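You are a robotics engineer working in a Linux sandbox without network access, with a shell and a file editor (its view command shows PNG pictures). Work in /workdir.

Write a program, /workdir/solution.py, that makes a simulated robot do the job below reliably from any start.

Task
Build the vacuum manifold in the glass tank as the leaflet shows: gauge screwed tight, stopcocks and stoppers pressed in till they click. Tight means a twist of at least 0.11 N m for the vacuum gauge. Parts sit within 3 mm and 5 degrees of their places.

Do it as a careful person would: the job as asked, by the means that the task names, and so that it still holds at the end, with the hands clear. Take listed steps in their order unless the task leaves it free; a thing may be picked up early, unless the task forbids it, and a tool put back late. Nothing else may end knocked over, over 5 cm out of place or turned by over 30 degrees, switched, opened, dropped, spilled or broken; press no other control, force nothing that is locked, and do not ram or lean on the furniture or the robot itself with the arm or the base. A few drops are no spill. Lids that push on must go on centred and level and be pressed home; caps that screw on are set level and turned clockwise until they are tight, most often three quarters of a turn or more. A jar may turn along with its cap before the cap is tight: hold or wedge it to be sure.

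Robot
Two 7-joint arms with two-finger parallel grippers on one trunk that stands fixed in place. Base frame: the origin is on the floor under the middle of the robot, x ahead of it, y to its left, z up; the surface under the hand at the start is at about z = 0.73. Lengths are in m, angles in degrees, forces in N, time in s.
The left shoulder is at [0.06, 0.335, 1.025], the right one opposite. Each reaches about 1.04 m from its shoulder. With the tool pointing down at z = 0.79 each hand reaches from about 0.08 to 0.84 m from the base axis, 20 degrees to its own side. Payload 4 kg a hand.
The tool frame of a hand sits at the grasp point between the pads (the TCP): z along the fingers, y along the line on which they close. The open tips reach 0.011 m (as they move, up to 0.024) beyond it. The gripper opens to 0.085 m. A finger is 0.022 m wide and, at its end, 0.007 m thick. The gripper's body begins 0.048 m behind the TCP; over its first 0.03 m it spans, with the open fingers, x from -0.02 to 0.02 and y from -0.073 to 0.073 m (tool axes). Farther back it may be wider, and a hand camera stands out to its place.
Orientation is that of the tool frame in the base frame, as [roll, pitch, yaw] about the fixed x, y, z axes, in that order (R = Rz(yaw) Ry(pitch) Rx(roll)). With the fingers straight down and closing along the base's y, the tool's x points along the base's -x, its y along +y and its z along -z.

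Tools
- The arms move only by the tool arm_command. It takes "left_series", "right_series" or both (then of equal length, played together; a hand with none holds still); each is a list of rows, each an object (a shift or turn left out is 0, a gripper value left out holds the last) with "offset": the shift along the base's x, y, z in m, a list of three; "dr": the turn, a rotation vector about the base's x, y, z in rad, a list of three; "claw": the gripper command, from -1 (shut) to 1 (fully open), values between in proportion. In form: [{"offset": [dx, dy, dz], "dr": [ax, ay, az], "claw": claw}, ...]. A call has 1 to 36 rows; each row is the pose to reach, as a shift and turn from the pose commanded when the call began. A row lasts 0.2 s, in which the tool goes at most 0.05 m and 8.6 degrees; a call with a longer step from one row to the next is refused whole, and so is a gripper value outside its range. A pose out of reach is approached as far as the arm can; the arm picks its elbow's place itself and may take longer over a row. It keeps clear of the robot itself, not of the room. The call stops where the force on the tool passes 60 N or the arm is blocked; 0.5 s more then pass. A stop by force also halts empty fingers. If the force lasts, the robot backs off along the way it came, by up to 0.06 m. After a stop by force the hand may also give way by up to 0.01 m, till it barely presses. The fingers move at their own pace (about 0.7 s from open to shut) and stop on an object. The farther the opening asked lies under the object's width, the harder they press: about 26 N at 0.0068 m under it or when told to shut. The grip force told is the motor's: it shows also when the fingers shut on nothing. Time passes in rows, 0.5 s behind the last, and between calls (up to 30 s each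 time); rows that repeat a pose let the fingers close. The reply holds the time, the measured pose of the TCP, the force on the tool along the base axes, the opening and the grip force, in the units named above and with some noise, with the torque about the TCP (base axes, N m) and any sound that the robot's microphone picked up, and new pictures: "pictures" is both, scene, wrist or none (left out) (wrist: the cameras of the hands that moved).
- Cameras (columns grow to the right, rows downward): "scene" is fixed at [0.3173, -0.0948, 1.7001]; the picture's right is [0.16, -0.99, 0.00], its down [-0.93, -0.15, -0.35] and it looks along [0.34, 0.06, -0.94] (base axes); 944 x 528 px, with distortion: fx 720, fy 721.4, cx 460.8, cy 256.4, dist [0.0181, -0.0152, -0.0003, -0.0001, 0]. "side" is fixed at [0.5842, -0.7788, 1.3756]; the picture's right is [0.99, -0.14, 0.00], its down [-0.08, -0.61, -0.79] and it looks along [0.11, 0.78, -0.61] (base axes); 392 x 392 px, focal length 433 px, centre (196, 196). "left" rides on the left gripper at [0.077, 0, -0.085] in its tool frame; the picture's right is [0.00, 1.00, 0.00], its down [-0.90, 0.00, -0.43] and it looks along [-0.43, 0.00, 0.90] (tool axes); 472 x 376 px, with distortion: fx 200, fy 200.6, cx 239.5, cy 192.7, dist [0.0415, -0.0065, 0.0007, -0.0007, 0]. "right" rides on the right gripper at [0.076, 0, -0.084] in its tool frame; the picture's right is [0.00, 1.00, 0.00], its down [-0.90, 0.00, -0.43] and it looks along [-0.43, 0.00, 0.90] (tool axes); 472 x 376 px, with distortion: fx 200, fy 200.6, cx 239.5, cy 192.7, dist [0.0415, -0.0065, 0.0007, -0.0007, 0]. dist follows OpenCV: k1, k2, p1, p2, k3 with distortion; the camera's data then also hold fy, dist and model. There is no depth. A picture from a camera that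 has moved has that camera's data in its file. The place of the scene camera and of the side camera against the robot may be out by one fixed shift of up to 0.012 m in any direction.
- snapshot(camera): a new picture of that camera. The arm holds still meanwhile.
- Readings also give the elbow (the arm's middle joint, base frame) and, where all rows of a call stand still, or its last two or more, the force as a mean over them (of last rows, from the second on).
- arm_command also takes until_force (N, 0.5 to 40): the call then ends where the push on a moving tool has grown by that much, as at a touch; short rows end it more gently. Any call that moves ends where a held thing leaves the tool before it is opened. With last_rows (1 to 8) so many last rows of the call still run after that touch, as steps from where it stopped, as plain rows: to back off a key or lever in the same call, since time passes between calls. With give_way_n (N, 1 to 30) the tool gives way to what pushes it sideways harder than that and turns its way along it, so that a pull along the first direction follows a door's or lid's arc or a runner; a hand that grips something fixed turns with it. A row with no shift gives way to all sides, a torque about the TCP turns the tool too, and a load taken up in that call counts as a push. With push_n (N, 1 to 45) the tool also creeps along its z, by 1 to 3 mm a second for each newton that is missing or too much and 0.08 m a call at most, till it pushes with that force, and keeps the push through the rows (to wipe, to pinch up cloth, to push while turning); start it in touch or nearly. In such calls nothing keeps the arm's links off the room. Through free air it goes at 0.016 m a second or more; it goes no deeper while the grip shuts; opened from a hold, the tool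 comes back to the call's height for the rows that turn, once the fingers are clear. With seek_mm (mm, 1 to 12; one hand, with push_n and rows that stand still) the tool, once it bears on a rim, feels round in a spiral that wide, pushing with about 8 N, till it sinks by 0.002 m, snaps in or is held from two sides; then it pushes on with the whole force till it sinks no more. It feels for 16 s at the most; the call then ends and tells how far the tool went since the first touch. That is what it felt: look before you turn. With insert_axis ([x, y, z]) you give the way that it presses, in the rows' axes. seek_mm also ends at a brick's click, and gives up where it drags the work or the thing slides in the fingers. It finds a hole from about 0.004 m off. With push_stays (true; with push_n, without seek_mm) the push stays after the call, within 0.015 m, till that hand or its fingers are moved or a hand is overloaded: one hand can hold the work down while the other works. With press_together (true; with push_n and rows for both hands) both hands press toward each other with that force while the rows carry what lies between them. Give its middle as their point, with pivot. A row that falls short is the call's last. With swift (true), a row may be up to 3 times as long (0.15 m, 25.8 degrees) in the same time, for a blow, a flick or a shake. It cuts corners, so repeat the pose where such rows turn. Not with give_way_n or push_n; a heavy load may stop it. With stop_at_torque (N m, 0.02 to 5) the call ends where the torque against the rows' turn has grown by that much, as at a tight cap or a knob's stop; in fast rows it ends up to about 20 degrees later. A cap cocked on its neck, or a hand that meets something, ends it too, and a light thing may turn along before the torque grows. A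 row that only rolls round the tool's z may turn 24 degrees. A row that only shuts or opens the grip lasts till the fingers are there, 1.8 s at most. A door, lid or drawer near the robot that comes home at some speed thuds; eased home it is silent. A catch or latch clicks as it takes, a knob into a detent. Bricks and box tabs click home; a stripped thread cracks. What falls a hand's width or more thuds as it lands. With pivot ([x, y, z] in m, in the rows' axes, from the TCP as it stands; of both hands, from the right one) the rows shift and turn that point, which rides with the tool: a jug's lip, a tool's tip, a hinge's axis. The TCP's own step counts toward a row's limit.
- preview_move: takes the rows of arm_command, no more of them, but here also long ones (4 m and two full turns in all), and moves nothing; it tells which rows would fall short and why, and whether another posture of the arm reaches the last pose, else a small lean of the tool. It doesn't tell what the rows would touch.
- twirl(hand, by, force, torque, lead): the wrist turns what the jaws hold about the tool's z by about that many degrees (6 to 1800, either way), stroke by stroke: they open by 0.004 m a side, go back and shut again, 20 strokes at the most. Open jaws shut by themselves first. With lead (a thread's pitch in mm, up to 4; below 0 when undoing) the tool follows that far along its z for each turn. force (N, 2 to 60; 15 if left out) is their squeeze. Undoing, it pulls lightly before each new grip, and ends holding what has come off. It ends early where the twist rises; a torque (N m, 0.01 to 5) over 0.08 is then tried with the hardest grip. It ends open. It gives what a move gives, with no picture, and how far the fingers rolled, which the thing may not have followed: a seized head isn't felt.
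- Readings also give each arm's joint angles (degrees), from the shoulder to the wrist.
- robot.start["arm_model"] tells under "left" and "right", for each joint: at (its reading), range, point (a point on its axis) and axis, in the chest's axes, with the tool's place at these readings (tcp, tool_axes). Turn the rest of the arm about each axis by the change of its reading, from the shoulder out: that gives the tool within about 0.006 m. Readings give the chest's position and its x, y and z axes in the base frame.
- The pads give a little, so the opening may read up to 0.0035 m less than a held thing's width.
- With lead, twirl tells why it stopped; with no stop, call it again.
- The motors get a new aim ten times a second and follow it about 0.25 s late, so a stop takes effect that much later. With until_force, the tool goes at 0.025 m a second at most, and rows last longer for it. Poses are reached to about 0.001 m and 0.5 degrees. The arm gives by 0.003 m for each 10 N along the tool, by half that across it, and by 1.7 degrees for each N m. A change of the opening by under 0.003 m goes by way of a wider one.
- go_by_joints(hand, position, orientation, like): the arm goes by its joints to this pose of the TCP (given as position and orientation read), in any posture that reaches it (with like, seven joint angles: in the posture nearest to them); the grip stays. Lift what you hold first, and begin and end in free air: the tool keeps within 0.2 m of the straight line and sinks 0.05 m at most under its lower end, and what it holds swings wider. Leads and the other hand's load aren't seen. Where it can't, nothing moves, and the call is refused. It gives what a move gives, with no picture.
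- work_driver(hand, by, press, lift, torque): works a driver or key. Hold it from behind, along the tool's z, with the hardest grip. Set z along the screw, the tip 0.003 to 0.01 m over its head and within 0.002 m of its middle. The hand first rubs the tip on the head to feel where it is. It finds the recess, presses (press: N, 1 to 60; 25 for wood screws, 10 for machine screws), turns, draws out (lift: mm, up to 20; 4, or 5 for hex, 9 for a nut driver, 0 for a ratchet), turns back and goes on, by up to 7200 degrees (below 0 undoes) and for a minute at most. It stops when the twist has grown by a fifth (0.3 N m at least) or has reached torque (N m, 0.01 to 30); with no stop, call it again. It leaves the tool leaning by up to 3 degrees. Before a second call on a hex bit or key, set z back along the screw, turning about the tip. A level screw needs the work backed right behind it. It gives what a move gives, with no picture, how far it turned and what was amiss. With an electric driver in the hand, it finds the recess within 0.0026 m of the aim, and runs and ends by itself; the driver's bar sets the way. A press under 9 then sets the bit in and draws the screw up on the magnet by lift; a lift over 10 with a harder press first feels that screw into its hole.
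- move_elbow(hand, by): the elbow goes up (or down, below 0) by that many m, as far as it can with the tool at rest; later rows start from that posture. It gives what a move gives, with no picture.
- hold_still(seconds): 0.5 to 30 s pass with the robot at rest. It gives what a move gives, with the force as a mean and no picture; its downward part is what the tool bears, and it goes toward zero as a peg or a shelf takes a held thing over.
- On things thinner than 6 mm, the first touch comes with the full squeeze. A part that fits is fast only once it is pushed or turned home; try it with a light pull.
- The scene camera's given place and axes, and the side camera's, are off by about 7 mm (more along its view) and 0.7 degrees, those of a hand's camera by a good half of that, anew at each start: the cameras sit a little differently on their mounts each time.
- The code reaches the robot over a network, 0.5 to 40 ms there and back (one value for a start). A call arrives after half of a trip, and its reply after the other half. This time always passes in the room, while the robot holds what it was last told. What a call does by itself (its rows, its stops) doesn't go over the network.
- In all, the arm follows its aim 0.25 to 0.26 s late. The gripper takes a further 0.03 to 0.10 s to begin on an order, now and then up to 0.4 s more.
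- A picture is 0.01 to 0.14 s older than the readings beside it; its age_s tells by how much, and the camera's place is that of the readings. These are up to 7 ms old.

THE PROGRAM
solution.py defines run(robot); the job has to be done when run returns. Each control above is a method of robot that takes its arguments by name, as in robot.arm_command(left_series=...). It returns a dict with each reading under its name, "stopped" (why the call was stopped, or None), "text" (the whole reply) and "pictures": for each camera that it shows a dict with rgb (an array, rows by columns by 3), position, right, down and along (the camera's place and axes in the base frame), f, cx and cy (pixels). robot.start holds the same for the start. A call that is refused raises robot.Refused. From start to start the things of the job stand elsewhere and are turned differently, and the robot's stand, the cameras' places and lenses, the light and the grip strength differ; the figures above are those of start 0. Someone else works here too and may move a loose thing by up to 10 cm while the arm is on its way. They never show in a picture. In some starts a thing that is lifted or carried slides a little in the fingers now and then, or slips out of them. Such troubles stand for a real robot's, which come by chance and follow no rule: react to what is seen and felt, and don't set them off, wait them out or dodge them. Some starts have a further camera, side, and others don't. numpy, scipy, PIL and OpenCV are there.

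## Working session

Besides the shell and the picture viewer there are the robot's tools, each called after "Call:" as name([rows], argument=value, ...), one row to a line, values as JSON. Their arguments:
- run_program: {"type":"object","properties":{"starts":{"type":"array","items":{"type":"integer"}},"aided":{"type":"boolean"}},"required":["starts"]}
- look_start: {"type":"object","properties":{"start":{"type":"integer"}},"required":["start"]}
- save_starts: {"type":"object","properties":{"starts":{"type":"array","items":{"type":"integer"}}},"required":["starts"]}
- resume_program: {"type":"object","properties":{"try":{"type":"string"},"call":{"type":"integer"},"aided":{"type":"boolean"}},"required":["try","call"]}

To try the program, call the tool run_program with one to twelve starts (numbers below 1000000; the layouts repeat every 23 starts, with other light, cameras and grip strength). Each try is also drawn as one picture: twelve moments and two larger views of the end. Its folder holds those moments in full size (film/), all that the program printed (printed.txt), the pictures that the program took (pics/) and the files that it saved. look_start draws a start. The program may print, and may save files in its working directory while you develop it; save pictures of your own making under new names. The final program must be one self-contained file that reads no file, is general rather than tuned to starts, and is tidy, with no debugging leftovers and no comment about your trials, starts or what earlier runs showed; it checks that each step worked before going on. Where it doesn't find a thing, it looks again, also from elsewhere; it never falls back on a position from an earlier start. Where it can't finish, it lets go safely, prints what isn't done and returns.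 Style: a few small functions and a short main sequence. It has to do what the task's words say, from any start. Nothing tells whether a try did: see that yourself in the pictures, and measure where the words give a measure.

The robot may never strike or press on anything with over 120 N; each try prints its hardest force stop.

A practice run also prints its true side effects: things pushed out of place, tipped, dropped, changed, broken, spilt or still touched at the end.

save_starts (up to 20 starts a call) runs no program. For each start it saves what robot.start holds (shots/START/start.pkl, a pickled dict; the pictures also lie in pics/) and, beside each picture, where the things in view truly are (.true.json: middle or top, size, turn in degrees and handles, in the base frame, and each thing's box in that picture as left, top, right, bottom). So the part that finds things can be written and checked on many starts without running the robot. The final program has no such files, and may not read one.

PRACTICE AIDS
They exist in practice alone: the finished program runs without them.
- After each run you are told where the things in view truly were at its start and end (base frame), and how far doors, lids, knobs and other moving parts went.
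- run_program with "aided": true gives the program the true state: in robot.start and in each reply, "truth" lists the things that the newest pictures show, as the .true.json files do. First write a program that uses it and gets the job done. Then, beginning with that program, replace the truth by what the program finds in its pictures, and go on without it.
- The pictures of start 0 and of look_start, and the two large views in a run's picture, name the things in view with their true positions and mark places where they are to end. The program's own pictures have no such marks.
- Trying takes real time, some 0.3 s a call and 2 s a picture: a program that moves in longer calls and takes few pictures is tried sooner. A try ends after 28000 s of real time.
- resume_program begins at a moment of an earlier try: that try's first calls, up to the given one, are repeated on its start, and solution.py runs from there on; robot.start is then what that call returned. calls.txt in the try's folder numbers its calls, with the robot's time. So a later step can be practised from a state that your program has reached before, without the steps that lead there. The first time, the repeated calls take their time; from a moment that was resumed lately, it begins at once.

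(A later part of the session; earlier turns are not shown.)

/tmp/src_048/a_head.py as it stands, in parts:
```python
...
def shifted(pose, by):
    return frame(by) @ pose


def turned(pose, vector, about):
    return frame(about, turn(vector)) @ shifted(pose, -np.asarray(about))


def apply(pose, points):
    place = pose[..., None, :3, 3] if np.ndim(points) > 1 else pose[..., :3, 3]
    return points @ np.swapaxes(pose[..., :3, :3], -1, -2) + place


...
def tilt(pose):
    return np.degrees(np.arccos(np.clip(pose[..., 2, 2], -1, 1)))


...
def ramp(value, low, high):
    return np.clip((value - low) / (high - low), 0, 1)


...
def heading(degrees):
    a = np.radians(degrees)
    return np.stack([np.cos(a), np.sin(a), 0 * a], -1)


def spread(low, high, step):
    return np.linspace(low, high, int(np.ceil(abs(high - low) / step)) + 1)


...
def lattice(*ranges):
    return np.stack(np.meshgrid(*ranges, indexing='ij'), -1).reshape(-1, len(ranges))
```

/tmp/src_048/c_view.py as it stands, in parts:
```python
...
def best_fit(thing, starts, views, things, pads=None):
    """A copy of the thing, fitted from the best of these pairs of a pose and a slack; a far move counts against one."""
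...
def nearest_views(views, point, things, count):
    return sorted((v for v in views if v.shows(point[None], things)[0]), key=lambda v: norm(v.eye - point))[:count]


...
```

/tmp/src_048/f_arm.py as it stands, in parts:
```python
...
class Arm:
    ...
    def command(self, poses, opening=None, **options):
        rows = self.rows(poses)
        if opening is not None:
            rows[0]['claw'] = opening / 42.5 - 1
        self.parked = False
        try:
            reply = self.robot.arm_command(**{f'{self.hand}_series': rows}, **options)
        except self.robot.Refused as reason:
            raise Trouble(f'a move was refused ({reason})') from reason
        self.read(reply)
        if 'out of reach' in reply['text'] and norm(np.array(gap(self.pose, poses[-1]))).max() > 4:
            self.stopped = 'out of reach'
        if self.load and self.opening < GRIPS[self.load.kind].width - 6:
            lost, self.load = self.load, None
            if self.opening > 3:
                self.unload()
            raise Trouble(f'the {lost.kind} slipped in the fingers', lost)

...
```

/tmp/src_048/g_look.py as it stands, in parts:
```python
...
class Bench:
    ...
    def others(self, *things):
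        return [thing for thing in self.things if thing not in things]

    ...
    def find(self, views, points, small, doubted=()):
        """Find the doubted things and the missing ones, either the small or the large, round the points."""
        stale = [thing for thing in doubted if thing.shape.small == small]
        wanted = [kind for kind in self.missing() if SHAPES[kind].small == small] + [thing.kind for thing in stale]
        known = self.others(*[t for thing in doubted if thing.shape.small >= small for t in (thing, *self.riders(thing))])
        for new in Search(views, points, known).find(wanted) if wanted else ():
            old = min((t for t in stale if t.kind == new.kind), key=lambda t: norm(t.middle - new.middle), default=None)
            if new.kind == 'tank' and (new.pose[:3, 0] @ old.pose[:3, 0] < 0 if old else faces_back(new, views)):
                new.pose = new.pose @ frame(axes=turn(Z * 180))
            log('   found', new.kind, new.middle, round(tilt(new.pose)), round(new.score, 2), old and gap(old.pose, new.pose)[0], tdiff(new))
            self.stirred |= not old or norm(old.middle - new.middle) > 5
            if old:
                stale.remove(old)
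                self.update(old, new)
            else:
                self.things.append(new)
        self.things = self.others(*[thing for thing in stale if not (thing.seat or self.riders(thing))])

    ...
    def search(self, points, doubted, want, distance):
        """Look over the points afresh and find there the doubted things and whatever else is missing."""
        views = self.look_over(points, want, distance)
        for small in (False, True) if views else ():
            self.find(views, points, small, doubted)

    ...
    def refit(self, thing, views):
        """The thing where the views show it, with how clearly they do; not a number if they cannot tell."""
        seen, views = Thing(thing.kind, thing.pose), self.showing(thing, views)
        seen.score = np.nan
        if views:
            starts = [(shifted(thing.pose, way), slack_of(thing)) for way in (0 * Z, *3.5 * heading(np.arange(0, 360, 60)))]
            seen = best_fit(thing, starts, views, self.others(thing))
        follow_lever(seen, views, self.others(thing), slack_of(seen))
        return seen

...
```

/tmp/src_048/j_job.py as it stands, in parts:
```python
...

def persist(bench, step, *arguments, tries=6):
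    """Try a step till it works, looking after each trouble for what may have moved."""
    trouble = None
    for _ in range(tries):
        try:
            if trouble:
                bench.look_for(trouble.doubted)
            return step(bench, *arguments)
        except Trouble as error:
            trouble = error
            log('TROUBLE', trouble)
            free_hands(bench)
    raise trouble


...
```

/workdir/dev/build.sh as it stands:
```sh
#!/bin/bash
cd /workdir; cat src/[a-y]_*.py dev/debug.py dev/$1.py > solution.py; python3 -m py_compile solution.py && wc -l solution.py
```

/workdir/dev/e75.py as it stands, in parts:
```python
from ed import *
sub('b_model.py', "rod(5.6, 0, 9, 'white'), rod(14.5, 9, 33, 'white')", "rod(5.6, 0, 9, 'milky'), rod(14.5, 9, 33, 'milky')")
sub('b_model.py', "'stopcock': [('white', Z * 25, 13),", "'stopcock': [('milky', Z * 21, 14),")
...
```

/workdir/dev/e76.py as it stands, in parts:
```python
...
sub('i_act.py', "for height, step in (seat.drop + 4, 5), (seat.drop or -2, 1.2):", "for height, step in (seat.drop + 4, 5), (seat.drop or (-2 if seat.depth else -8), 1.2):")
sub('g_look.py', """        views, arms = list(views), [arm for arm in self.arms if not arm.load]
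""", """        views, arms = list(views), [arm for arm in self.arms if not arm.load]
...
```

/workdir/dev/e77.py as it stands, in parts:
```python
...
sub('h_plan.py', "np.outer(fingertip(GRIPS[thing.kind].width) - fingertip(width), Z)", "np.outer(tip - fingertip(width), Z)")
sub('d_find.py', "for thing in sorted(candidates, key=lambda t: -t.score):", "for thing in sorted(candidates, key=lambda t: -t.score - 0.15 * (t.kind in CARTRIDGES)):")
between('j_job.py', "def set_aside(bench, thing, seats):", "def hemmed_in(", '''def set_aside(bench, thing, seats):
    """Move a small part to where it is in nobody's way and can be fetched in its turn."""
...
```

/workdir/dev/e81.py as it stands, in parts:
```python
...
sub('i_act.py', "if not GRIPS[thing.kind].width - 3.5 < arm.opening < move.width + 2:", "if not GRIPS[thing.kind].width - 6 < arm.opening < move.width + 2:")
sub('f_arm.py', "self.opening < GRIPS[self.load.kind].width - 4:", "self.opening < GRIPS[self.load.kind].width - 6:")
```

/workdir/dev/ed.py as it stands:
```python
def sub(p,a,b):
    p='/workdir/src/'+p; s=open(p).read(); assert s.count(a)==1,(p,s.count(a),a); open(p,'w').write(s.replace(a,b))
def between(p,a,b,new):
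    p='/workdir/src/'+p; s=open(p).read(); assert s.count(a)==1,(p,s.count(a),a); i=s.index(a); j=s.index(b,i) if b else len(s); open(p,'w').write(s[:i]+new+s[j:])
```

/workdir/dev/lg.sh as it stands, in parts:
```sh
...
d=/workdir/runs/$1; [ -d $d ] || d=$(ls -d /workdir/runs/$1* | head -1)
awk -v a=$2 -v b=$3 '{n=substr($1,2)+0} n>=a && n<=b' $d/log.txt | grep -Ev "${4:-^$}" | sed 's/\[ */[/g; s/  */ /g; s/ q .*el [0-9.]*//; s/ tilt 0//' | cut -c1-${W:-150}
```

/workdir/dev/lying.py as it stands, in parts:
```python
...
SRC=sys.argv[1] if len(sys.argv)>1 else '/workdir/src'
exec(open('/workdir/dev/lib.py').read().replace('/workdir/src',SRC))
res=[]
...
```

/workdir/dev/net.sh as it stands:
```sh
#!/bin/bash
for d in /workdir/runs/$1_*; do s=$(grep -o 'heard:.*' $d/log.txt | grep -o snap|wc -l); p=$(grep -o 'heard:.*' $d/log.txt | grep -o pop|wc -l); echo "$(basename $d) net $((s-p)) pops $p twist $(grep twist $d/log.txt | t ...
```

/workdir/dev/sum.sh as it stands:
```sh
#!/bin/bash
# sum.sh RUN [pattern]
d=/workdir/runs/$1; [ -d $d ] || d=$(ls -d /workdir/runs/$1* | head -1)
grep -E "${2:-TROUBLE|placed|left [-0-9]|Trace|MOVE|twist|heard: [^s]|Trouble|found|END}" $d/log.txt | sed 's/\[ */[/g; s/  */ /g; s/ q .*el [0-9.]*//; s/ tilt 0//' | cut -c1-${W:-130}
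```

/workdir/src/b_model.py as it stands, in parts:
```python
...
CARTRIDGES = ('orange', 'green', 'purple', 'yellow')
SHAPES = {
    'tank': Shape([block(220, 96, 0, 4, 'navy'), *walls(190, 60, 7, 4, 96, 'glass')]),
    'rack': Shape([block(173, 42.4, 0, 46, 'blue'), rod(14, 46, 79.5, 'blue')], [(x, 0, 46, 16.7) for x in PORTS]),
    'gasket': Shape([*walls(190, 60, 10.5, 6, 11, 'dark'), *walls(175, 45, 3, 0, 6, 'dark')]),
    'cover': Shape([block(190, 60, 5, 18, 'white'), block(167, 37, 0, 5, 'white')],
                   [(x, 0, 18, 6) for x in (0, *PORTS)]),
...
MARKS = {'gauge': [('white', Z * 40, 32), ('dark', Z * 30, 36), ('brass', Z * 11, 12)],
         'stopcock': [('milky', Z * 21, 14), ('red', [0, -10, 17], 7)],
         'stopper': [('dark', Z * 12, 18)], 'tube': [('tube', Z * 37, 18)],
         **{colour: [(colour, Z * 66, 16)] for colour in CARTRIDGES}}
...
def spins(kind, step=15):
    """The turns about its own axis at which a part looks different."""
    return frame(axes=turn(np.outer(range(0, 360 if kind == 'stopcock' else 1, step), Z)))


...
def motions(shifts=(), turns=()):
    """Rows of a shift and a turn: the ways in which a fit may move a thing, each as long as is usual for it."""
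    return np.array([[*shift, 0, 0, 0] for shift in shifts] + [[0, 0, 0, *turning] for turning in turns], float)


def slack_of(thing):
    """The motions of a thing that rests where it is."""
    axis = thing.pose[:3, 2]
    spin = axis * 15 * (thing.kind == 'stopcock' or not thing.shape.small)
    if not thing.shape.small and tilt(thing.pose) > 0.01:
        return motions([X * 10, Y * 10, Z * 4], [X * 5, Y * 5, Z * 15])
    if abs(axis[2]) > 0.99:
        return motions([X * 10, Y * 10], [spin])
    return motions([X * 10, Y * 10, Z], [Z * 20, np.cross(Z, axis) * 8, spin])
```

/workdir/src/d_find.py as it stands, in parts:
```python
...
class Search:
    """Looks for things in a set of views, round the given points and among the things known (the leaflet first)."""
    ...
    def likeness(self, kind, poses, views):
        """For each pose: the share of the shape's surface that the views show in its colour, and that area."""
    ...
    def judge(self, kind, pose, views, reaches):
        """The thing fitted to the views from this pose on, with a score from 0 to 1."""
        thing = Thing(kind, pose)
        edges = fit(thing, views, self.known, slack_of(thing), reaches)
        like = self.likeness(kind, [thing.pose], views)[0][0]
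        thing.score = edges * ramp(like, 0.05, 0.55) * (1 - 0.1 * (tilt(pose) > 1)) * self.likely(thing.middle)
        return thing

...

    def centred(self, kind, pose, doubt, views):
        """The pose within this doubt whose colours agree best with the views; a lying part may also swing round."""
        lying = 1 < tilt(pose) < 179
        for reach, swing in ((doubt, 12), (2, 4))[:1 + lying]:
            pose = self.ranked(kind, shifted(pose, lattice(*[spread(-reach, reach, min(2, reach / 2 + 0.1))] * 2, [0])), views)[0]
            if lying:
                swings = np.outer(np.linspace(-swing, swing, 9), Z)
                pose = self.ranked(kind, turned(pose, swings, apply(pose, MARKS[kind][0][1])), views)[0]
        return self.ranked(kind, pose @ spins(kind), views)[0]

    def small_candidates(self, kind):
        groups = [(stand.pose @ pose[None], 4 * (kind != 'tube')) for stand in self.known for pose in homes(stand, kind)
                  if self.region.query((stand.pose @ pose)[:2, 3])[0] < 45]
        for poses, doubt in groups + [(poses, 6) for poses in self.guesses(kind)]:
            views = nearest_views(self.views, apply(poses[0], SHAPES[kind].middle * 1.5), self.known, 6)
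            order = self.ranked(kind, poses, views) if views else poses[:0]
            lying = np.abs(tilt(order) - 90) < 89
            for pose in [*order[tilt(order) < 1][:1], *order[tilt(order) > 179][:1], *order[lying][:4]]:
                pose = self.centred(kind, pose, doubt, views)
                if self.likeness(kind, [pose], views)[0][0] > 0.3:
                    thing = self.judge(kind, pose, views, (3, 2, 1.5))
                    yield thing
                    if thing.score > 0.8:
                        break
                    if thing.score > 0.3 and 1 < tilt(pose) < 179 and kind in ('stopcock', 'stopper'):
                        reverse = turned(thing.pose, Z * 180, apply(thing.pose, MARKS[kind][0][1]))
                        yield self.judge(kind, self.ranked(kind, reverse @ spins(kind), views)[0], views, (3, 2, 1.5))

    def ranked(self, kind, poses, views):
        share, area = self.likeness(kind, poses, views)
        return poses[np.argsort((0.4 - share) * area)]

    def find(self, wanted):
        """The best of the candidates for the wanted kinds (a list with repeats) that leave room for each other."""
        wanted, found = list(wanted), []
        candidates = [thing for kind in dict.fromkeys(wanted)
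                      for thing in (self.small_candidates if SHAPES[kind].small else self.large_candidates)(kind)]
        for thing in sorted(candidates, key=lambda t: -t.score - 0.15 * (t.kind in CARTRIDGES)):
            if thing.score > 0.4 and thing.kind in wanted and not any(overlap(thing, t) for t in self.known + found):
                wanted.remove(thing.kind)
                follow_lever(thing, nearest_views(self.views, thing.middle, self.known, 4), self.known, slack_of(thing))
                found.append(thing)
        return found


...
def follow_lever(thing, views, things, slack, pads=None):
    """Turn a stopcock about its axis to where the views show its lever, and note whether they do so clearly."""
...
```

```bash
cd /workdir; cat > /tmp/e.py <<'E'
import sys; sys.path.insert(0,'/workdir/dev')
from ed import *
between('d_find.py','    def centred(','    def small_candidates(','''    def centred(self, kind, pose, doubt, views):
        """The pose within this doubt whose colours agree best with the views; a long part that lies may also swing."""
        def best(poses):
            return self.ranked(kind, poses, views)[0]

        pose = best(shifted(pose, lattice(*[spread(-doubt, doubt, 2)] * 2, [0])))
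        for swing in (12, 4) if SHAPES[kind].height > 50 and 1 < tilt(pose) < 179 else ():
            pose = best(turned(pose, np.outer(np.linspace(-swing, swing, 9), Z), apply(pose, MARKS[kind][0][1])))
            pose = best(shifted(pose, lattice(*[spread(-2, 2, 1)] * 2, [0])))
        return best(pose @ spins(kind))

''')
sub('d_find.py','''        like = self.likeness(kind, [thing.pose], views)[0][0]
        thing.score''','''        like = self.likeness(kind, [thing.pose], views)[0][0]
        edges += 0.3 * (1 - edges) * ramp(like, 0.6, 0.8) * (kind in CARTRIDGES)
        thing.score''')
sub('d_find.py','''    def find(self, wanted):
        """The best of the candidates for the wanted kinds (a list with repeats) that leave room for each other."""
        wanted, found = list(wanted), []
        candidates = [thing for kind in dict.fromkeys(wanted)
                      for thing in (self.small_candidates if SHAPES[kind].small else self.large_candidates)(kind)]
''','''    def unmoved(self, things):
        for thing in things:
            views = nearest_views(self.views, thing.middle, self.known, 6)
            if views and thing.shape.small and not thing.seat:
                yield self.judge(thing.kind, thing.pose, views, (3, 2, 1.5))

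    def find(self, wanted, stale=()):
        """The best of the candidates for the wanted kinds (a list with repeats) that leave room for each other.
        The stale things may still be where they were."""
        wanted, found = list(wanted), []
        candidates = [*self.unmoved(stale)] + [thing for kind in dict.fromkeys(wanted) for thing in
                                               (self.small_candidates if SHAPES[kind].small else self.large_candidates)(kind)]
''')
E
python3 /tmp/e.py; time python3 dev/lying.py | grep -E 'stopper|purple|yellow|miss'; cat src/h_plan.py
```

```text
047_start58 stopper 0.71/3.7/179 0.63/3.9/180 0.65/3.5/178
047_start58 stopper 0.66/0.1/134
047_start64 stopper 0.43/3.6/62
047_start64 stopper 0.45/3.2/0
047_start74 yellow 0.70/0.7/86
047_start74 yellow 0.61/2.9/24
047_start89 stopper 0.64/2.4/-133
047_start90 stopper 0.69/0.0/-45
048_start117 purple 0.59/1.8/54 0.60/2.5/53 0.62/2.5/53 0.59/2.2/53 0.58/2.4/53 0.59/2.2/53 0.57/2.5/52 0.62/2.1/53
048_start117 purple 0.62/2.1/53
048_start123 purple 0.73/0.2/-82 0.73/0.3/-83 0.72/0.4/-82 0.71/0.7/-82 0.69/0.4/-82 0.70/0.6/-82 0.69/0.9/-82 0.74/1.1/-82
048_start123 purple 0.71/0.5/-82 0.73/0.7/-82 0.70/0.5/-82 0.74/0.9/-82 0.70/0.5/-83 0.72/0.3/-82 0.71/0.3/-82 0.70/1.3/-82
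048_start123 purple 0.69/0.1/-21
048_start123 purple 0.73/0.0/-43
54 miss 0 mean 0.673 time 0.98


# ---------------------------------------------------------------- choosing a grasp

Grip = namedtuple('Grip', 'width low high alike')
GRIPS = {'rack': Grip(14, 46, 81, 180), 'gasket': Grip(60, 6, 11.6, 180), 'cover': Grip(60, 5, 18, 180),
         'tube': Grip(16, 40, 75, 15), 'gauge': Grip(37.7, 23, 40, 15), 'stopcock': Grip(14.5, 9, 33, 360),
         'stopper': Grip(17.8, 7, 19, 15), **dict.fromkeys(CARTRIDGES, Grip(19.4, 61.5, 70, 15))}
LEANS = np.array([0, 8, 16, 25, 35, 45, 55, 70, 90, 110, 125, 135])
SPARE, NARROW = np.array([22, 11, 5]), np.array([0, 0.6, 1.6])
Move = namedtuple('Move', 'cost arm grasp width opening seat spin release')


class Seat:
    """A place for a part on a base: a thing, another seat or None for the table. The part sinks into it by
    depth, the last of which it may drop. A seat that is not final is only a rest on the way."""

    def __init__(self, kind, base, offset, depth=0, drop=0, final=True):
        self.kind, self.base, self.offset, self.depth, self.drop, self.final = kind, base, offset, depth, drop, final
        self.thing, self.done = None, False

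    def vacate(self):
        self.thing.seat, self.thing = None, None

    @property
    def footing(self):
        return getattr(self.base, 'thing', self.base)

    @property
    def goal(self):
        return (self.footing.pose if self.footing else self.base.goal if self.base else frame()) @ self.offset


def sunk(thing, things):
    """How far a part has to rise to be clear of the hole that it may stand in."""
    return max(support(thing.middle + Z * 100, [t for t in things if t is not thing]) - thing.skin[:, 2].min(), 0)


@functools.cache
def grasps(kind):
    """Poses of the tool in the part's frame, by turn about its axis and by style, and what speaks against each."""
    width, low, high, _ = GRIPS[kind]
    long = width > 50
    styles = lattice(np.unique([LEANS, -LEANS]), (2, 4, 7, 11), (-50, -25, 0, 25, 50) if long else (-9, -5, 0, 5, 9))
    lean, depth, aside = styles[np.abs(styles[:, 0]) < 30 if long else (styles[:, 2] == 0) | (np.abs(styles[:, 0]) > 30)].T
    height = np.where(np.abs(lean) > 90, min(low + 6, (low + high) / 2), max(high - 6, (low + high) / 2))
    tools = (frame(np.outer(aside * long, X) + np.outer(height, Z), turn(np.outer(lean, Y)) @ DOWN)
             @ frame(np.outer(aside * (not long), X) + np.outer(depth - fingertip(width), Z)))
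    line = local(tools, np.outer(spread(low, high, 0.5), Z)) + (X * long * aside[:, None])[:, None] @ tools[:, :3, :3]
    touch = np.sum((np.abs(line[..., 0]) < 11) & (line[..., 2] < fingertip(width)), 1) / 2
    costs = 2.5 * ramp(touch, min(high - low, 12), 4) + NEVER * (touch < 4) + (11 - depth) / 8 + np.abs(aside) / 12
    costs += 6 * long * ramp(depth + high - height, 9, 5)
    tools = frame(axes=turn(np.outer(range(0, 360, 180 if long else 15), Z)))[:, None] @ tools
    if kind == 'stopcock':
        costs = costs + 3 * ramp(tools[..., 1, 0], -0.75, 0.7) + 1.5 * (np.arange(24) % 3 > 0)[:, None]
    return tools, costs + NEVER * np.array([clashes(SHAPES[kind], some, width, low) for some in tools])


def clashes(shape, tools, width, low):
    """For each pose of the hand, whether it touches the part other than with its pads."""
    body, lever = local(tools, shape.skin[shape.skin[:, 2] > low - 12][::3]), local(tools, shape.skin[shape.colours == 'red'])
    return np.any([distance_to(solid, skin).min(-1, initial=NEVER) < room for skin, spare, room in ((body, 3, 0.7), (lever, 0, 2))
                   for solid in hand_shape(round(width + spare)).solids[:7]], 0)


class Planner:
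    """Weighs the ways to take a part to a seat, also by way of places where it is set down and gripped anew."""

    def __init__(self, bench, thing, later=()):
        self.bench, self.thing, self.kind, self.width = bench, thing, thing.kind, GRIPS[thing.kind].width
        self.others = bench.others(thing)
        self.now = Relief(self.others, bench.wall)
        self.then = Relief([*self.others, *later], bench.wall) if later else self.now
        self.tools, self.own = grasps(self.kind)
        self.pickups = self.own + self.table(thing.pose, self.now, sunk(thing, self.others))

    def crowding(self, tools, relief, width):
        """For each of SPARE, what speaks against these poses of the hand, opened by so much more than the width."""
        costs = []
        for some in batches(np.float32(tools)):
            skins = [apply(some, np.float32(hand_shape(min(round(width + spare), 85)).skin)) for spare in (0, *SPARE)]
            shut, *opened = map(relief.crowding, skins)
            costs.append(np.maximum(shut, opened).T + NARROW + 3 * (self.bench.room.depth(skins[0], 0) > 0)[:, None])
        return np.concatenate(costs)

    def opening(self, tool, relief, width):
        return min(width + SPARE[np.argmin(self.crowding(tool[None], relief, width))], 85)

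    def effort(self, tools, lift=0):
        """By arm, how hard it is to reach these poses and to rise from them."""
        strain = np.array([np.maximum(arm.strain(tools), arm.strain(shifted(tools, Z * (lift + 25))))
                           for arm in self.bench.arms])
        lean = 180 - tilt(tools)
        return lean / 12 + strain + NEVER * ((strain >= 1) | (lean > 58))

    def table(self, pose, relief, lift=0):
        """By arm, turn and style: what speaks against that grasp on the part in this pose."""
        tools = pose @ self.tools
        effort, costs = self.effort(tools, lift), np.full(tools.shape[:2], float(NEVER))
        open_ = self.own.min(0) + effort.min(0) < NEVER
        costs[open_] = self.crowding(tools[open_], relief, self.width).min(1) if open_.any() else NEVER
        return np.float32(costs + effort)

    def arrivals(self, seat, relief, alike):
        """The tables for a seat, with the part turned about its axis by each multiple of an angle."""
        table = self.table(shifted(seat.goal, Z * seat.drop), relief, seat.depth - seat.drop)
        return [(np.roll(table, -angle * table.shape[1] // 360, 1), seat, angle) for angle in range(0, 360, alike)]

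    def free_spots(self, count):
        """The places on the table, near the robot, that are farthest from everything."""
        spots = apply(self.others[0].table, lattice(spread(-290, 290, 8), spread(-335, -40, 8), [0]))
        points = np.vstack([thing.skin[::3] for thing in self.bench.things] + self.bench.blocked)
        room = KDTree(points[:, :2]).query(spots[:, :2])[0]
        for _ in range(count):
            best = np.argmax(np.minimum(room, 80) - norm(spots - [520, 0, TABLE]) / 20)
            if room[best] > self.thing.shape.radius + 6:
                yield spots[best]
            room = np.minimum(room, norm(spots - spots[best]) / 2)

    def upright_rests(self):
        for stand in self.others:
            for pose in homes(stand, self.kind, 1.5):
                seat = Seat(self.kind, stand, pose, stand.shape.height - pose[2, 3], final=False)
                if not any(t.shape.small and norm((t.middle - seat.goal[:3, 3])[:2]) < 32 for t in self.others):
                    yield seat, 1
        for spot in self.free_spots(3):
            yield Seat(self.kind, None, frame(spot), final=False), 0 if self.kind == 'stopper' else 6

    def lying_rests(self):
        """A part that comes from upside down may have to be let go a little over the table."""
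        heights = (0, 10) if tilt(self.thing.pose) > 135 else (0,)
        for spot, angle, height in itertools.product(self.free_spots(2), range(0, 360, 45), heights):
            pose = set_down(self.kind, turn(Z * angle) @ turn(X * 90) @ turn(Z * 180))
            pose = shifted(pose, spot - apply(pose, self.thing.shape.middle) * [1, 1, 0] + Z * height)
            yield Seat(self.kind, None, pose, final=False), height

    def moves(self, seat, detours, direct=True):
        """The first moves of the ways to the seat with up to so many rests, the best first."""
        if self.pickups.min() >= NEVER:
            return
        options = self.arrivals(seat, self.then, GRIPS[self.kind].alike)
        final = len(options)
        for rests in (self.upright_rests, self.lying_rests)[:detours]:
            onward = self.own + np.min([table for table, *_ in options], 0)
            for rest, extra in rests():
                for table, _, angle in self.arrivals(rest, self.then, 15):
                    if tilt(rest.goal) < 1 or GRIPS[self.kind].alike == 15 or not 110 < angle < 250:
                        options.append((table + float(np.min(table + onward) + 3 + extra), rest, angle))
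        options = options[0 if direct else final:]
        onward = np.array([table for table, *_ in options] or [self.own[None] + NEVER])
        totals = self.pickups + onward.min(0)
        while totals.min() < NEVER:
            best = arm, *grasp = np.unravel_index(np.argmin(totals), totals.shape)
            _, seat, angle = options[np.argmin(onward[(slice(None), *best)])]
            tool, spin = self.tools[tuple(grasp)], frame(axes=turn(Z * angle))
            opening = self.opening(self.thing.pose @ tool, self.now, self.width)
            release = self.opening(shifted(seat.goal, Z * seat.drop) @ spin @ tool, self.then, self.width)
            yield Move(totals[best], self.bench.arms[arm], tool, self.width, opening, seat, spin, release)
            totals[arm][norm(self.tools[..., :3, 2] - tool[:3, 2]) + norm(self.tools[..., :3, 1] - tool[:3, 1]) < 0.3] = NEVER

    def pinches(self):
        """Moves that take the part as it lies, by any grasp that holds it, to a free place; the best first."""
        if self.pickups.min() < 5:
            return
        thing, leans = self.thing, np.r_[[(0, 0)], lattice((12, 19, 26, 36, 47, 56), range(0, 360, 20))]
        spin, lean = lattice(range(0, 360, 15), range(len(leans))).T
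        axes = attitude(spin, heading(leans[lean, 1]) * leans[lean, :1])
        tools = frame(thing.middle, axes[np.abs(axes[:, 2, 1]) < 0.35])
        tools = tools[self.effort(tools).min(0) < NEVER][:, None] @ frame(lattice((-12, -6, 0, 6, 12), [0], spread(-26, -11, 1.5)))
        tools, widths, costs = map(np.concatenate, zip(*[pinched(thing, some) for some in batches(tools.reshape(-1, 4, 4))]))
        costs, openings = costs + self.effort(tools, sunk(thing, self.others)), widths + 0
        itself = Relief([thing], 0)
        for width in np.unique(widths):
            spares = np.minimum(width + SPARE, 85)
            for some in batches(np.flatnonzero(widths == width)):
                crowding = self.crowding(tools[some], self.now, width) + NEVER * np.transpose(
                    [itself.depth(apply(tools[some], hand_shape(opening).skin), 0) > 0 for opening in spares])
                costs[:, some], openings[some] = costs[:, some] + crowding.min(1), spares[crowding.argmin(1)]
        lying = shifted(thing.pose, -thing.middle * [1, 1, 0] - Z * thing.skin[:, 2].min())
        rests = np.array([frame(spot, turn(Z * angle)) @ lying for spot in self.free_spots(2) for angle in range(0, 360, 30)])
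        for arm, i in sorted(np.argwhere(costs < NEVER), key=lambda at: costs[tuple(at)]) if len(rests) else ():
            grasp = inv(thing.pose) @ tools[i]
            there = self.effort(rests @ grasp)[arm] + self.crowding(rests @ grasp, self.now, widths[i])[:, 0]
            if there.min() < NEVER:
                rest = Seat(self.kind, None, rests[np.argmin(there)], final=False)
                yield Move(costs[arm, i], self.bench.arms[arm], grasp, widths[i], openings[i], rest, frame(), min(widths[i] + 22, 85))


def pinched(thing, tools):
    """Of these poses of the hand, centred on the part, those whose pads would reach past its widest place on
    both sides; with the width there, and what speaks against each."""
    skin, tip = local(np.float32(tools), np.float32(thing.skin[::2])), fingertip(GRIPS[thing.kind].width)
    depth, contacts, margins = tip - 2 - skin[..., 2], [], []
    for side in (-1, 1):
        out = np.where((np.abs(skin[..., 0]) < 11) & (depth > -8), side * skin[..., 1], -NEVER)
        touching = out > out.max(1, keepdims=True) - 0.4
        margins.append(np.max(np.where(touching, depth, -NEVER), 1))
        touching &= depth >= np.minimum(margins[-1], -2)[:, None]
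        contacts.append(np.sum(skin * touching[..., None], 1) / touching.sum(1, keepdims=True))
    span, middle = contacts[1] - contacts[0], (contacts[0] + contacts[1]) / 2
    width, slant = np.int_(np.rint(np.clip(span[:, 1], 0, 85))), norm(unit(span)[:, ::2])
    margin = np.min([*margins, 9 - np.abs(middle[:, 0])], 0)
    good = (margin > -0.5) & (slant < 0.6) & (width > GRIPS[thing.kind].width - 2) & (width < 78)
    tools = tools @ frame(middle * Y + np.outer(tip - fingertip(width), Z))
    return tools[good], width[good], (12 * slant + 10 * ramp(margin, 4, -0.5) + 8 * np.abs(tools[:, 2, 1]))[good]
real	1m0.187s
user	1m2.686s
sys	0m0.890s
```

```bash
cd /workdir; grep -n "left the tool" runs/04[6-8]*/log.txt | sed 's/\[ */[/g; s/  */ /g; s/ q .*el [0-9.]*//; s/F \[.*Mz//' | cut -c1-190; cat > /tmp/e.py <<'E'
import sys; sys.path.insert(0,'/workdir/dev')
from ed import *
sub('g_look.py',"Search(views, points, known).find(wanted) if","Search(views, points, known).find(wanted, stale) if")
sub('b_model.py','''def slack_of(thing):
    """The motions of a thing that rests where it is."""''','''def slack_of(thing, tipping=True):
    """The motions of a thing that rests where it is; a small one that lies may be allowed to tip."""''')
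sub('b_model.py',"return motions([X * 10, Y * 10, Z], [Z * 20, np.cross(Z, axis) * 8, spin])","return motions([X * 10, Y * 10, Z * tipping], [Z * 20, np.cross(Z, axis) * 8 * tipping, spin])")
sub('g_look.py','''        seen.score = np.nan
        if views:
            starts = [(shifted(thing.pose, way), slack_of(thing)) for way in (0 * Z, *3.5 * heading(np.arange(0, 360, 60)))]
            seen = best_fit(thing, starts, views, self.others(thing))
        follow_lever(seen, views, self.others(thing), slack_of(seen))
''','''        seen.score, slack = np.nan, slack_of(thing, tipping=False)
        if views:
            starts = [(shifted(thing.pose, way), slack) for way in (0 * Z, *3.5 * heading(np.arange(0, 360, 60)))]
            seen = best_fit(thing, starts, views, self.others(thing))
        follow_lever(seen, views, self.others(thing), slack)
''')
sub('j_job.py',"def persist(bench, step, *arguments, tries=6):","def persist(bench, step, *arguments, tries=9):")
E
python3 /tmp/e.py
```

```text
runs/046_start65/log.txt:248:[209 391] l arm 6 p [651.9 230.8 866.8] w 0.3  -0.01 stopped in row 1 (left hand): the held thing left the tool; the commanded pose is now the measured one
runs/046_start65/log.txt:379:[305 552] r arm 11 p [591.9 -100. 881. ] w 0.1  -0.02 stopped in row 7 (right hand): the held thing left the tool; the commanded pose is now the measured one
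runs/047_start64/log.txt:378:[283 475] r arm 3 p [735. -284. 795.7] w 0.1  0.0 stopped in row 3 (right hand): the held thing left the tool; the commanded pose is now the measured one
runs/047_start64/log.txt:1025:[804 1291] r arm 17 p [524.6 -48.9 905.6] w 0.1  -0.02 heard: thud stopped in row 13 (right hand): the held thing left the tool; the commanded pose is now the m
runs/048_start117/log.txt:663:[492 798] l arm 4 p [555.3 251.5 829.9] w 0.0  -0.03 stopped in row 1 (left hand): the held thing left the tool; the commanded pose is now the measured one
runs/048_start123/log.txt:440:[330 590] l arm 11 p [621.4 64.5 942.8] w 0.0  0.01 heard: thud stopped in row 11 (left hand): the held thing left the tool; the commanded pose is now the measu
runs/048_start123/log.txt:697:[530 899] l arm 15 p [738. 139.4 942.2] w 0.1  0.05 heard: thud stopped in row 11 (left hand): the held thing left the tool; the commanded pose is now the measu
runs/048_start128/log.txt:291:[217 350] r arm 25 p [524.6 -187.4 860.9] w 0.5  -0.01 stopped in row 7 (right hand): the held thing left the tool; the commanded pose is now the measured one
```

```bash
cd /workdir; cat > /tmp/e.py <<'E'
import sys; sys.path.insert(0,'/workdir/dev')
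from ed import *
sub('f_arm.py','''            self.stopped = 'out of reach'
''','''            self.stopped = 'out of reach'
        if not self.load and re.search('stopped in row 1 .*left the tool', reply['text']):
            self.command(poses, opening, **options)
''')
E
python3 /tmp/e.py; cd dev; W=200 bash sum.sh 048_start119 'TROUBLE|dab .*|aim|seen \*|hold|sounded|placed' | awk -F'[][ ]' '($2>=300 && $2<=380) || ($2>=795 && $2<=830)' | cut -c1-160;  W=170 bash sum.sh 048_start128 'TROUBLE|Trace|heard: [^s]|PINCH|TAKEN|MOVE (gauge|cover|gasket)'; W=170 bash sum.sh 048_start130 'TROUBLE|Trace|heard: [^s]|PINCH|TAKEN'
```

```text
[300 501] seen * gauge 0.73 was 0.64 [1.8 0.6 0.9] -0.7 T[-1.4 -0.4 1. ] tilt 65
[308 513] hold gauge 0.54 change [-0.3 -0. -0.3] [-0. 0.4 -0. ] was T[0.1 0.4 1.3] tilt 5 is T[0.1 0.3 0.8] tilt 5
[308 513] seen * cover 0.82 was 0.63 [-0.5 0.8 0. ] -0.4 T[-0.6 -1.6 0. ] dyaw -0.1
[311 519] sounded -0.2
[312 520] aim gauge [702.6 85.6 839. ] 0
[314 524] dab 0 [-0.9 1. -0.6] [0.2 0.1 -0.1]
[316 527] dab 1 [1.2 -0.5 -0.8] [-0.1 0.1 0.2]
[321 532] dab 2 [-0.2 1.2 -0.6] [-0.2 0.1 -0.3]
[326 538] dab 3 [-0.4 0.7 -0.6] [-0.2 0.1 0.2]
[329 542] dab 4 [-0.6 0.9 -0.8] [0.3 0.2 0.1]
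[331 545] dab 5 [0.1 1.3 -0.9] [-0.1 0. 0.2]
[336 551] dab 6 [0.5 0.9 -0.8] [0.1 -0.2 0.1]
[340 556] dab 7 [0.7 0.3 -0.9] [0.1 -0.2 0.1]
[345 562] dab 8 [0.1 -1.3 -0.7] [-0.2 0.3 0. ]
[347 565] dab 9 [-1.2 -0.8 -0.7] [0. -0.2 -0. ]
[351 569] dab 10 [-0.9 0.7 -0.6] [0. -0.1 0. ]
[353 572] dab 11 [-0. 0.1 -0.9] [0. 0.2 -0.2]
[355 575] dab 12 [1.6 1.5 -0.7] [0.1 -0.1 0.1]
[356 577] TROUBLE the gauge did not go in
[358 578] hold gauge 0.6 change [-0.2 0. 0.2] [0. -0.5 0. ] was T[-0.2 0.2 0.2] tilt 5 is T[-0.2 0.1 0.2] tilt 5
[358 578] seen * cover 0.95 was 0.63 [-0.4 -1.4 0. ] 0.0 T[-0.1 -0.2 0. ] dyaw -0.2
[361 583] sounded -0.1
[362 584] aim gauge [702.1 84.2 839. ] 0
[367 590] dab 0 [1.1 -0.2 -3.3] [0.2 -0.3 0. ]
[372 596] placed gauge 0.66 True [0.7 1.3 0. ] [0. 0. 0.] T[0.2 -1.4 0. ]
[375 605] seen * cover 0.77 was 0.63 [0.1 -0.6 0. ] 0.0 T[0.8 0.5 0. ] dyaw -0.2
[795 1243] aim stopper [702.7 44. 921. ] 5
[800 1249] dab 0 [-1.2 0.8 -4.1] [-0.2 -0.2 0.2]
[804 1253] placed stopper 0.61 True [-0.5 0.2 0. ] [0. 0. 0.] T?
[809 1263] seen * stopper 0.84 was 0.77 [-0. 0.5 0. ] 0.0 T?
[811 1266] seen * stopper 0.09 was 0.77 [-0. 0. 0.] 0.0 T?
[811 1266] TROUBLE the stopper was not where it had been
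[827 1286] seen * stopper 0.87 was 0.85 [0.3 0.2 0. ] 0.0 T?
[829 1290] seen * stopper 0.77 was 0.85 [0. -0.3 0. ] 0.0 T?
[174 286] MOVE gasket [509.9 43.2 735.5] 0 left 1.1 lean 0 open 82 82 to seat
[207 335] MOVE cover [520. -195. 739.] 0 right 4.3 lean 0 open 82 82 to seat
[217 350] TROUBLE the cover slipped in the fingers
[217 350] TROUBLE the cover slipped in the fingers
[234 371] MOVE cover [533.2 -202.4 739. ] 0 right 3.8 lean 0 open 82 82 to seat
[256 418] MOVE gauge [748.6 31.8 750. ] 0 left 2.3 lean 8 open 59.7 59.7 to seat
[387 645] r arm 2 p [634. 44.1 885.3] w 14.9 F [0.5, 0.0, 0.5] Mz 0.01 heard: pop
[422 718] l arm 2 p [660.9 1.1 884.7] w 15.1 F [0.0, 0.0, 0.3] Mz -0.01 heard: pop
[453 759] l arm 7 until_force=2.5 p [660.6 148.9 937.4] w 18.9 F [-0.5, 0.2, 0.3] Mz -0.01 heard: pop stopped in row 7 (left hand): the force on the tool changed 
[604 966] TROUBLE the stopper was not where it had been
```

```bash
cd /workdir; ls runs/048_start117 | grep ck_ | tr '\n' ' '; cat dev/res.sh; bash dev/res.sh 048_start117 481
```

```text
ck_104.gz ck_123.gz ck_147.gz ck_168.gz ck_187.gz ck_213.gz ck_233.gz ck_307.gz ck_312.gz ck_338.gz ck_363.gz ck_389.gz ck_423.gz ck_457.gz ck_481.gz ck_650.gz ck_773.gz ck_80.gz ck_910.gz ck_968.gz #!/bin/bash
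# res.sh RUN CALL: build for resuming
d=/workdir/runs/$1; [ -d $d ] || d=$(ls -d /workdir/runs/$1* | head -1)
cd /workdir; bash dev/build.sh ${3:-m2}; sed -i "s#^RESUME = None#RESUME = '$d/ck_$2.gz'#" solution.py; grep "^RESUME" solution.py
2195 solution.py
RESUME = '/workdir/runs/048_start117/ck_481.gz'
```

Call:
resume_program(try="048_start117", call=481, aided=true)

```text
start 117: the program ran to its end; ended at 1193 s after 299 calls; force stops 0; side effects: none; picture: runs/049_start117/film.png
truly, at the start (base frame, m): manifold tank middle [0.654, 0.044, 0.778], turned -86.0 degrees; collecting rack middle [0.489, 0.234, 0.77], turned -90.0 degrees; tank gasket middle [0.534, 0.022, 0.735], turned -99.0 degrees; manifold cover middle [0.52, -0.195, 0.739], turned -90.0 degrees; collecting tube middle [0.645, 0.301, 0.771], turned -87.0 degrees; orange cartridge middle [0.859, 0.315, 0.765], turned 148.0 degrees; collecting tube middle [0.647, 0.265, 0.771], turned -87.0 degrees; green cartridge middle [0.794, 0.317, 0.765], turned 107.0 degrees; collecting tube middle [0.649, 0.229, 0.771], turned -87.0 degrees; purple cartridge middle [0.553, 0.25, 0.765], turned 173.0 degrees; collecting tube middle [0.65, 0.193, 0.771], turned -87.0 degrees; yellow cartridge middle [0.588, 0.302, 0.765], turned -115.0 degrees; vacuum gauge middle [0.604, -0.313, 0.75], turned -97.0 degrees; stopcock middle [0.765, -0.311, 0.746], turned 65.0 degrees; cartridge stopper middle [0.549, 0.159, 0.739], turned -149.0 degrees; stopcock middle [0.817, -0.213, 0.746], turned 176.0 degrees
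truly, at the end (base frame, m): manifold tank middle [0.654, 0.044, 0.778], turned -86.0 degrees; collecting rack middle [0.654, 0.043, 0.782], turned 95.0 degrees; tank gasket middle [0.654, 0.044, 0.825], turned -86.0 degrees; manifold cover middle [0.655, 0.043, 0.835], turned -86.0 degrees; collecting tube middle [0.651, 0.083, 0.783], turned 23.0 degrees; orange cartridge middle [0.65, 0.116, 0.893], turned 92.0 degrees; collecting tube middle [0.657, 0.003, 0.783], turned -175.0 degrees; green cartridge middle [0.652, 0.083, 0.893], turned 36.0 degrees; collecting tube middle [0.66, -0.029, 0.783], turned 121.0 degrees; purple cartridge middle [0.657, 0.004, 0.893], turned 27.0 degrees; collecting tube middle [0.648, 0.117, 0.783], turned -86.0 degrees; yellow cartridge middle [0.659, -0.029, 0.893], turned -123.0 degrees; vacuum gauge middle [0.655, 0.043, 0.856], turned -6.0 degrees; stopcock middle [0.654, 0.003, 0.852], turned -86.0 degrees; cartridge stopper middle [0.65, 0.116, 0.931], turned -55.0 degrees; stopcock middle [0.657, -0.03, 0.852], turned -86.0 degrees
real 762
```

```bash
cd /workdir/dev; bash net.sh 049; W=170 bash sum.sh 049_start117 'TROUBLE|Trace|heard: [^s]|PINCH|TAKEN|MOVE|found|seen \* purple|placed'
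```

```text
049_start117 net 4 pops 0 twist  troubles 2 maxdab 10 other: 
[482 0] MOVE purple [553.1 249.8 764.9] 0 left 1.8 lean 8 open 41.4 41.4 to seat
[484 790] seen * purple 0.79 was 0.78 [0.1 0.3 0. ] 0.0 T[-0.2 -0.1 0.1]
[486 792] seen * purple 0.86 was 0.78 [-0.1 -0.4 0. ] 0.0 T[-0.1 0.3 0.1]
[493 800] TROUBLE the purple slipped in the fingers
[509 812] found purple [575.2 269.5 738.7] 87 0.6 [-7.1 1.8 -14. ] T[0.8 0.5 0.3] tilt 89
[521 822] found purple [575.3 269.4 739. ] 87 0.59 [0.1 -0.2 0.3] T[0.7 0.6 0. ] tilt 89
[522 822] MOVE purple [575.3 269.4 739. ] 87 leftPINCH43 5.7 lean 87 open 54 65 to (None, array([461.4, 68.9, 737.4]), 87)
[524 834] seen * purple 0.56 was 0.59 [-0.1 0.4 0. ] -0.2 T[0.7 0.3 0. ] tilt 89
[526 838] seen * purple 0.73 was 0.59 [0.1 -0.1 0. ] -0.2 T[0.5 0.5 0. ] tilt 89
[551 871] found purple [482.5 104.7 738.7] 87 0.63 [19.5 1.2 -0.4] T[0.5 0.3 0.3] tilt 89
[552 871] MOVE purple [482.5 104.7 738.7] 87 left 8.8 lean 45 open 41.4 41.4 to seat
[554 873] seen * purple 0.66 was 0.63 [-0.9 1.2 0. ] -0.9 T[0.9 -0.9 0.3] tilt 89
[556 878] seen * purple 0.74 was 0.63 [0.6 0.4 0. ] 0.3 T[0.5 -1.3 0.3] tilt 89
[610 946] placed purple 0.82 True [0.3 0.2 0. ] [0. 0. 0.] T[0.5 -0.7 0.1]
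[611 946] MOVE yellow [588.4 302.3 764.9] 0 left 2.6 lean 8 open 41.4 41.4 to seat
[613 953] TROUBLE the yellow was not where it had been
[626 970] found yellow [499.1 328.7 739.2] 89 0.66 [-113.9 51.1 8.7] T[-0.1 -0.7 -0.2] tilt 89
[638 985] found yellow [498.8 329. 739.2] 88 0.64 [-0.3 0.3 -0.5] T[0.2 -1. -0.2] tilt 89
[640 989] MOVE yellow [498.8 329. 739.2] 88 right 11.7 lean 55 open 41.4 41.4 to seat
[670 1033] placed yellow 0.83 True [0.5 0.1 0. ] [0. 0. 0.] T[0.4 0.3 0.1]
[672 1040] MOVE stopper [549. 159. 739.3] 0 left 1.9 lean 0 open 39.8 39.8 to seat
[694 1073] placed stopper 0.73 True [-0.2 -0.2 0. ] [0. 0. 0.] T[0.5 -0.2 0.7]
[695 1073] MOVE stopper [487.8 -2.1 739.3] 0 left 2.5 lean 0 open 39.8 39.8 to seat
[716 1108] placed stopper 0.53 True [-0.8 0.8 0. ] [0. 0. 0.] T?
[720 1116] MOVE stopper [589.3 -133.3 739.3] 0 right 4.2 lean 8 open 39.8 39.8 to seat
[730 1134] seen * purple 0.67 was 0.63 [0.5 0.1 0. ] 0.0 T[0.6 -0.7 0.1]
[740 1147] placed stopper 0.62 True [-0.2 0.4 0. ] [0. 0. 0.] T?
[741 1147] MOVE stopper [797. -272.6 739.3] 0 right 5.2 lean 8 open 39.8 39.8 to seat
[769 1178] placed stopper 0.66 True [-0.5 0.2 0. ] [0. 0. 0.] T?
[779 1189] placed stopper 0.68 True [-0.4 -0.2 0. ] [0. 0. 0.] T[0.6 -0.2 0.7]
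[779 1189] placed stopper 0.72 True [-0.9 0.3 0. ] [0. 0. 0.] T?
[779 1189] placed stopper 0.71 True [-0.8 0.3 0. ] [0. 0. 0.] T?
[779 1189] placed stopper 0.77 True [-0.1 0.2 0. ] [0. 0. 0.] T?
```

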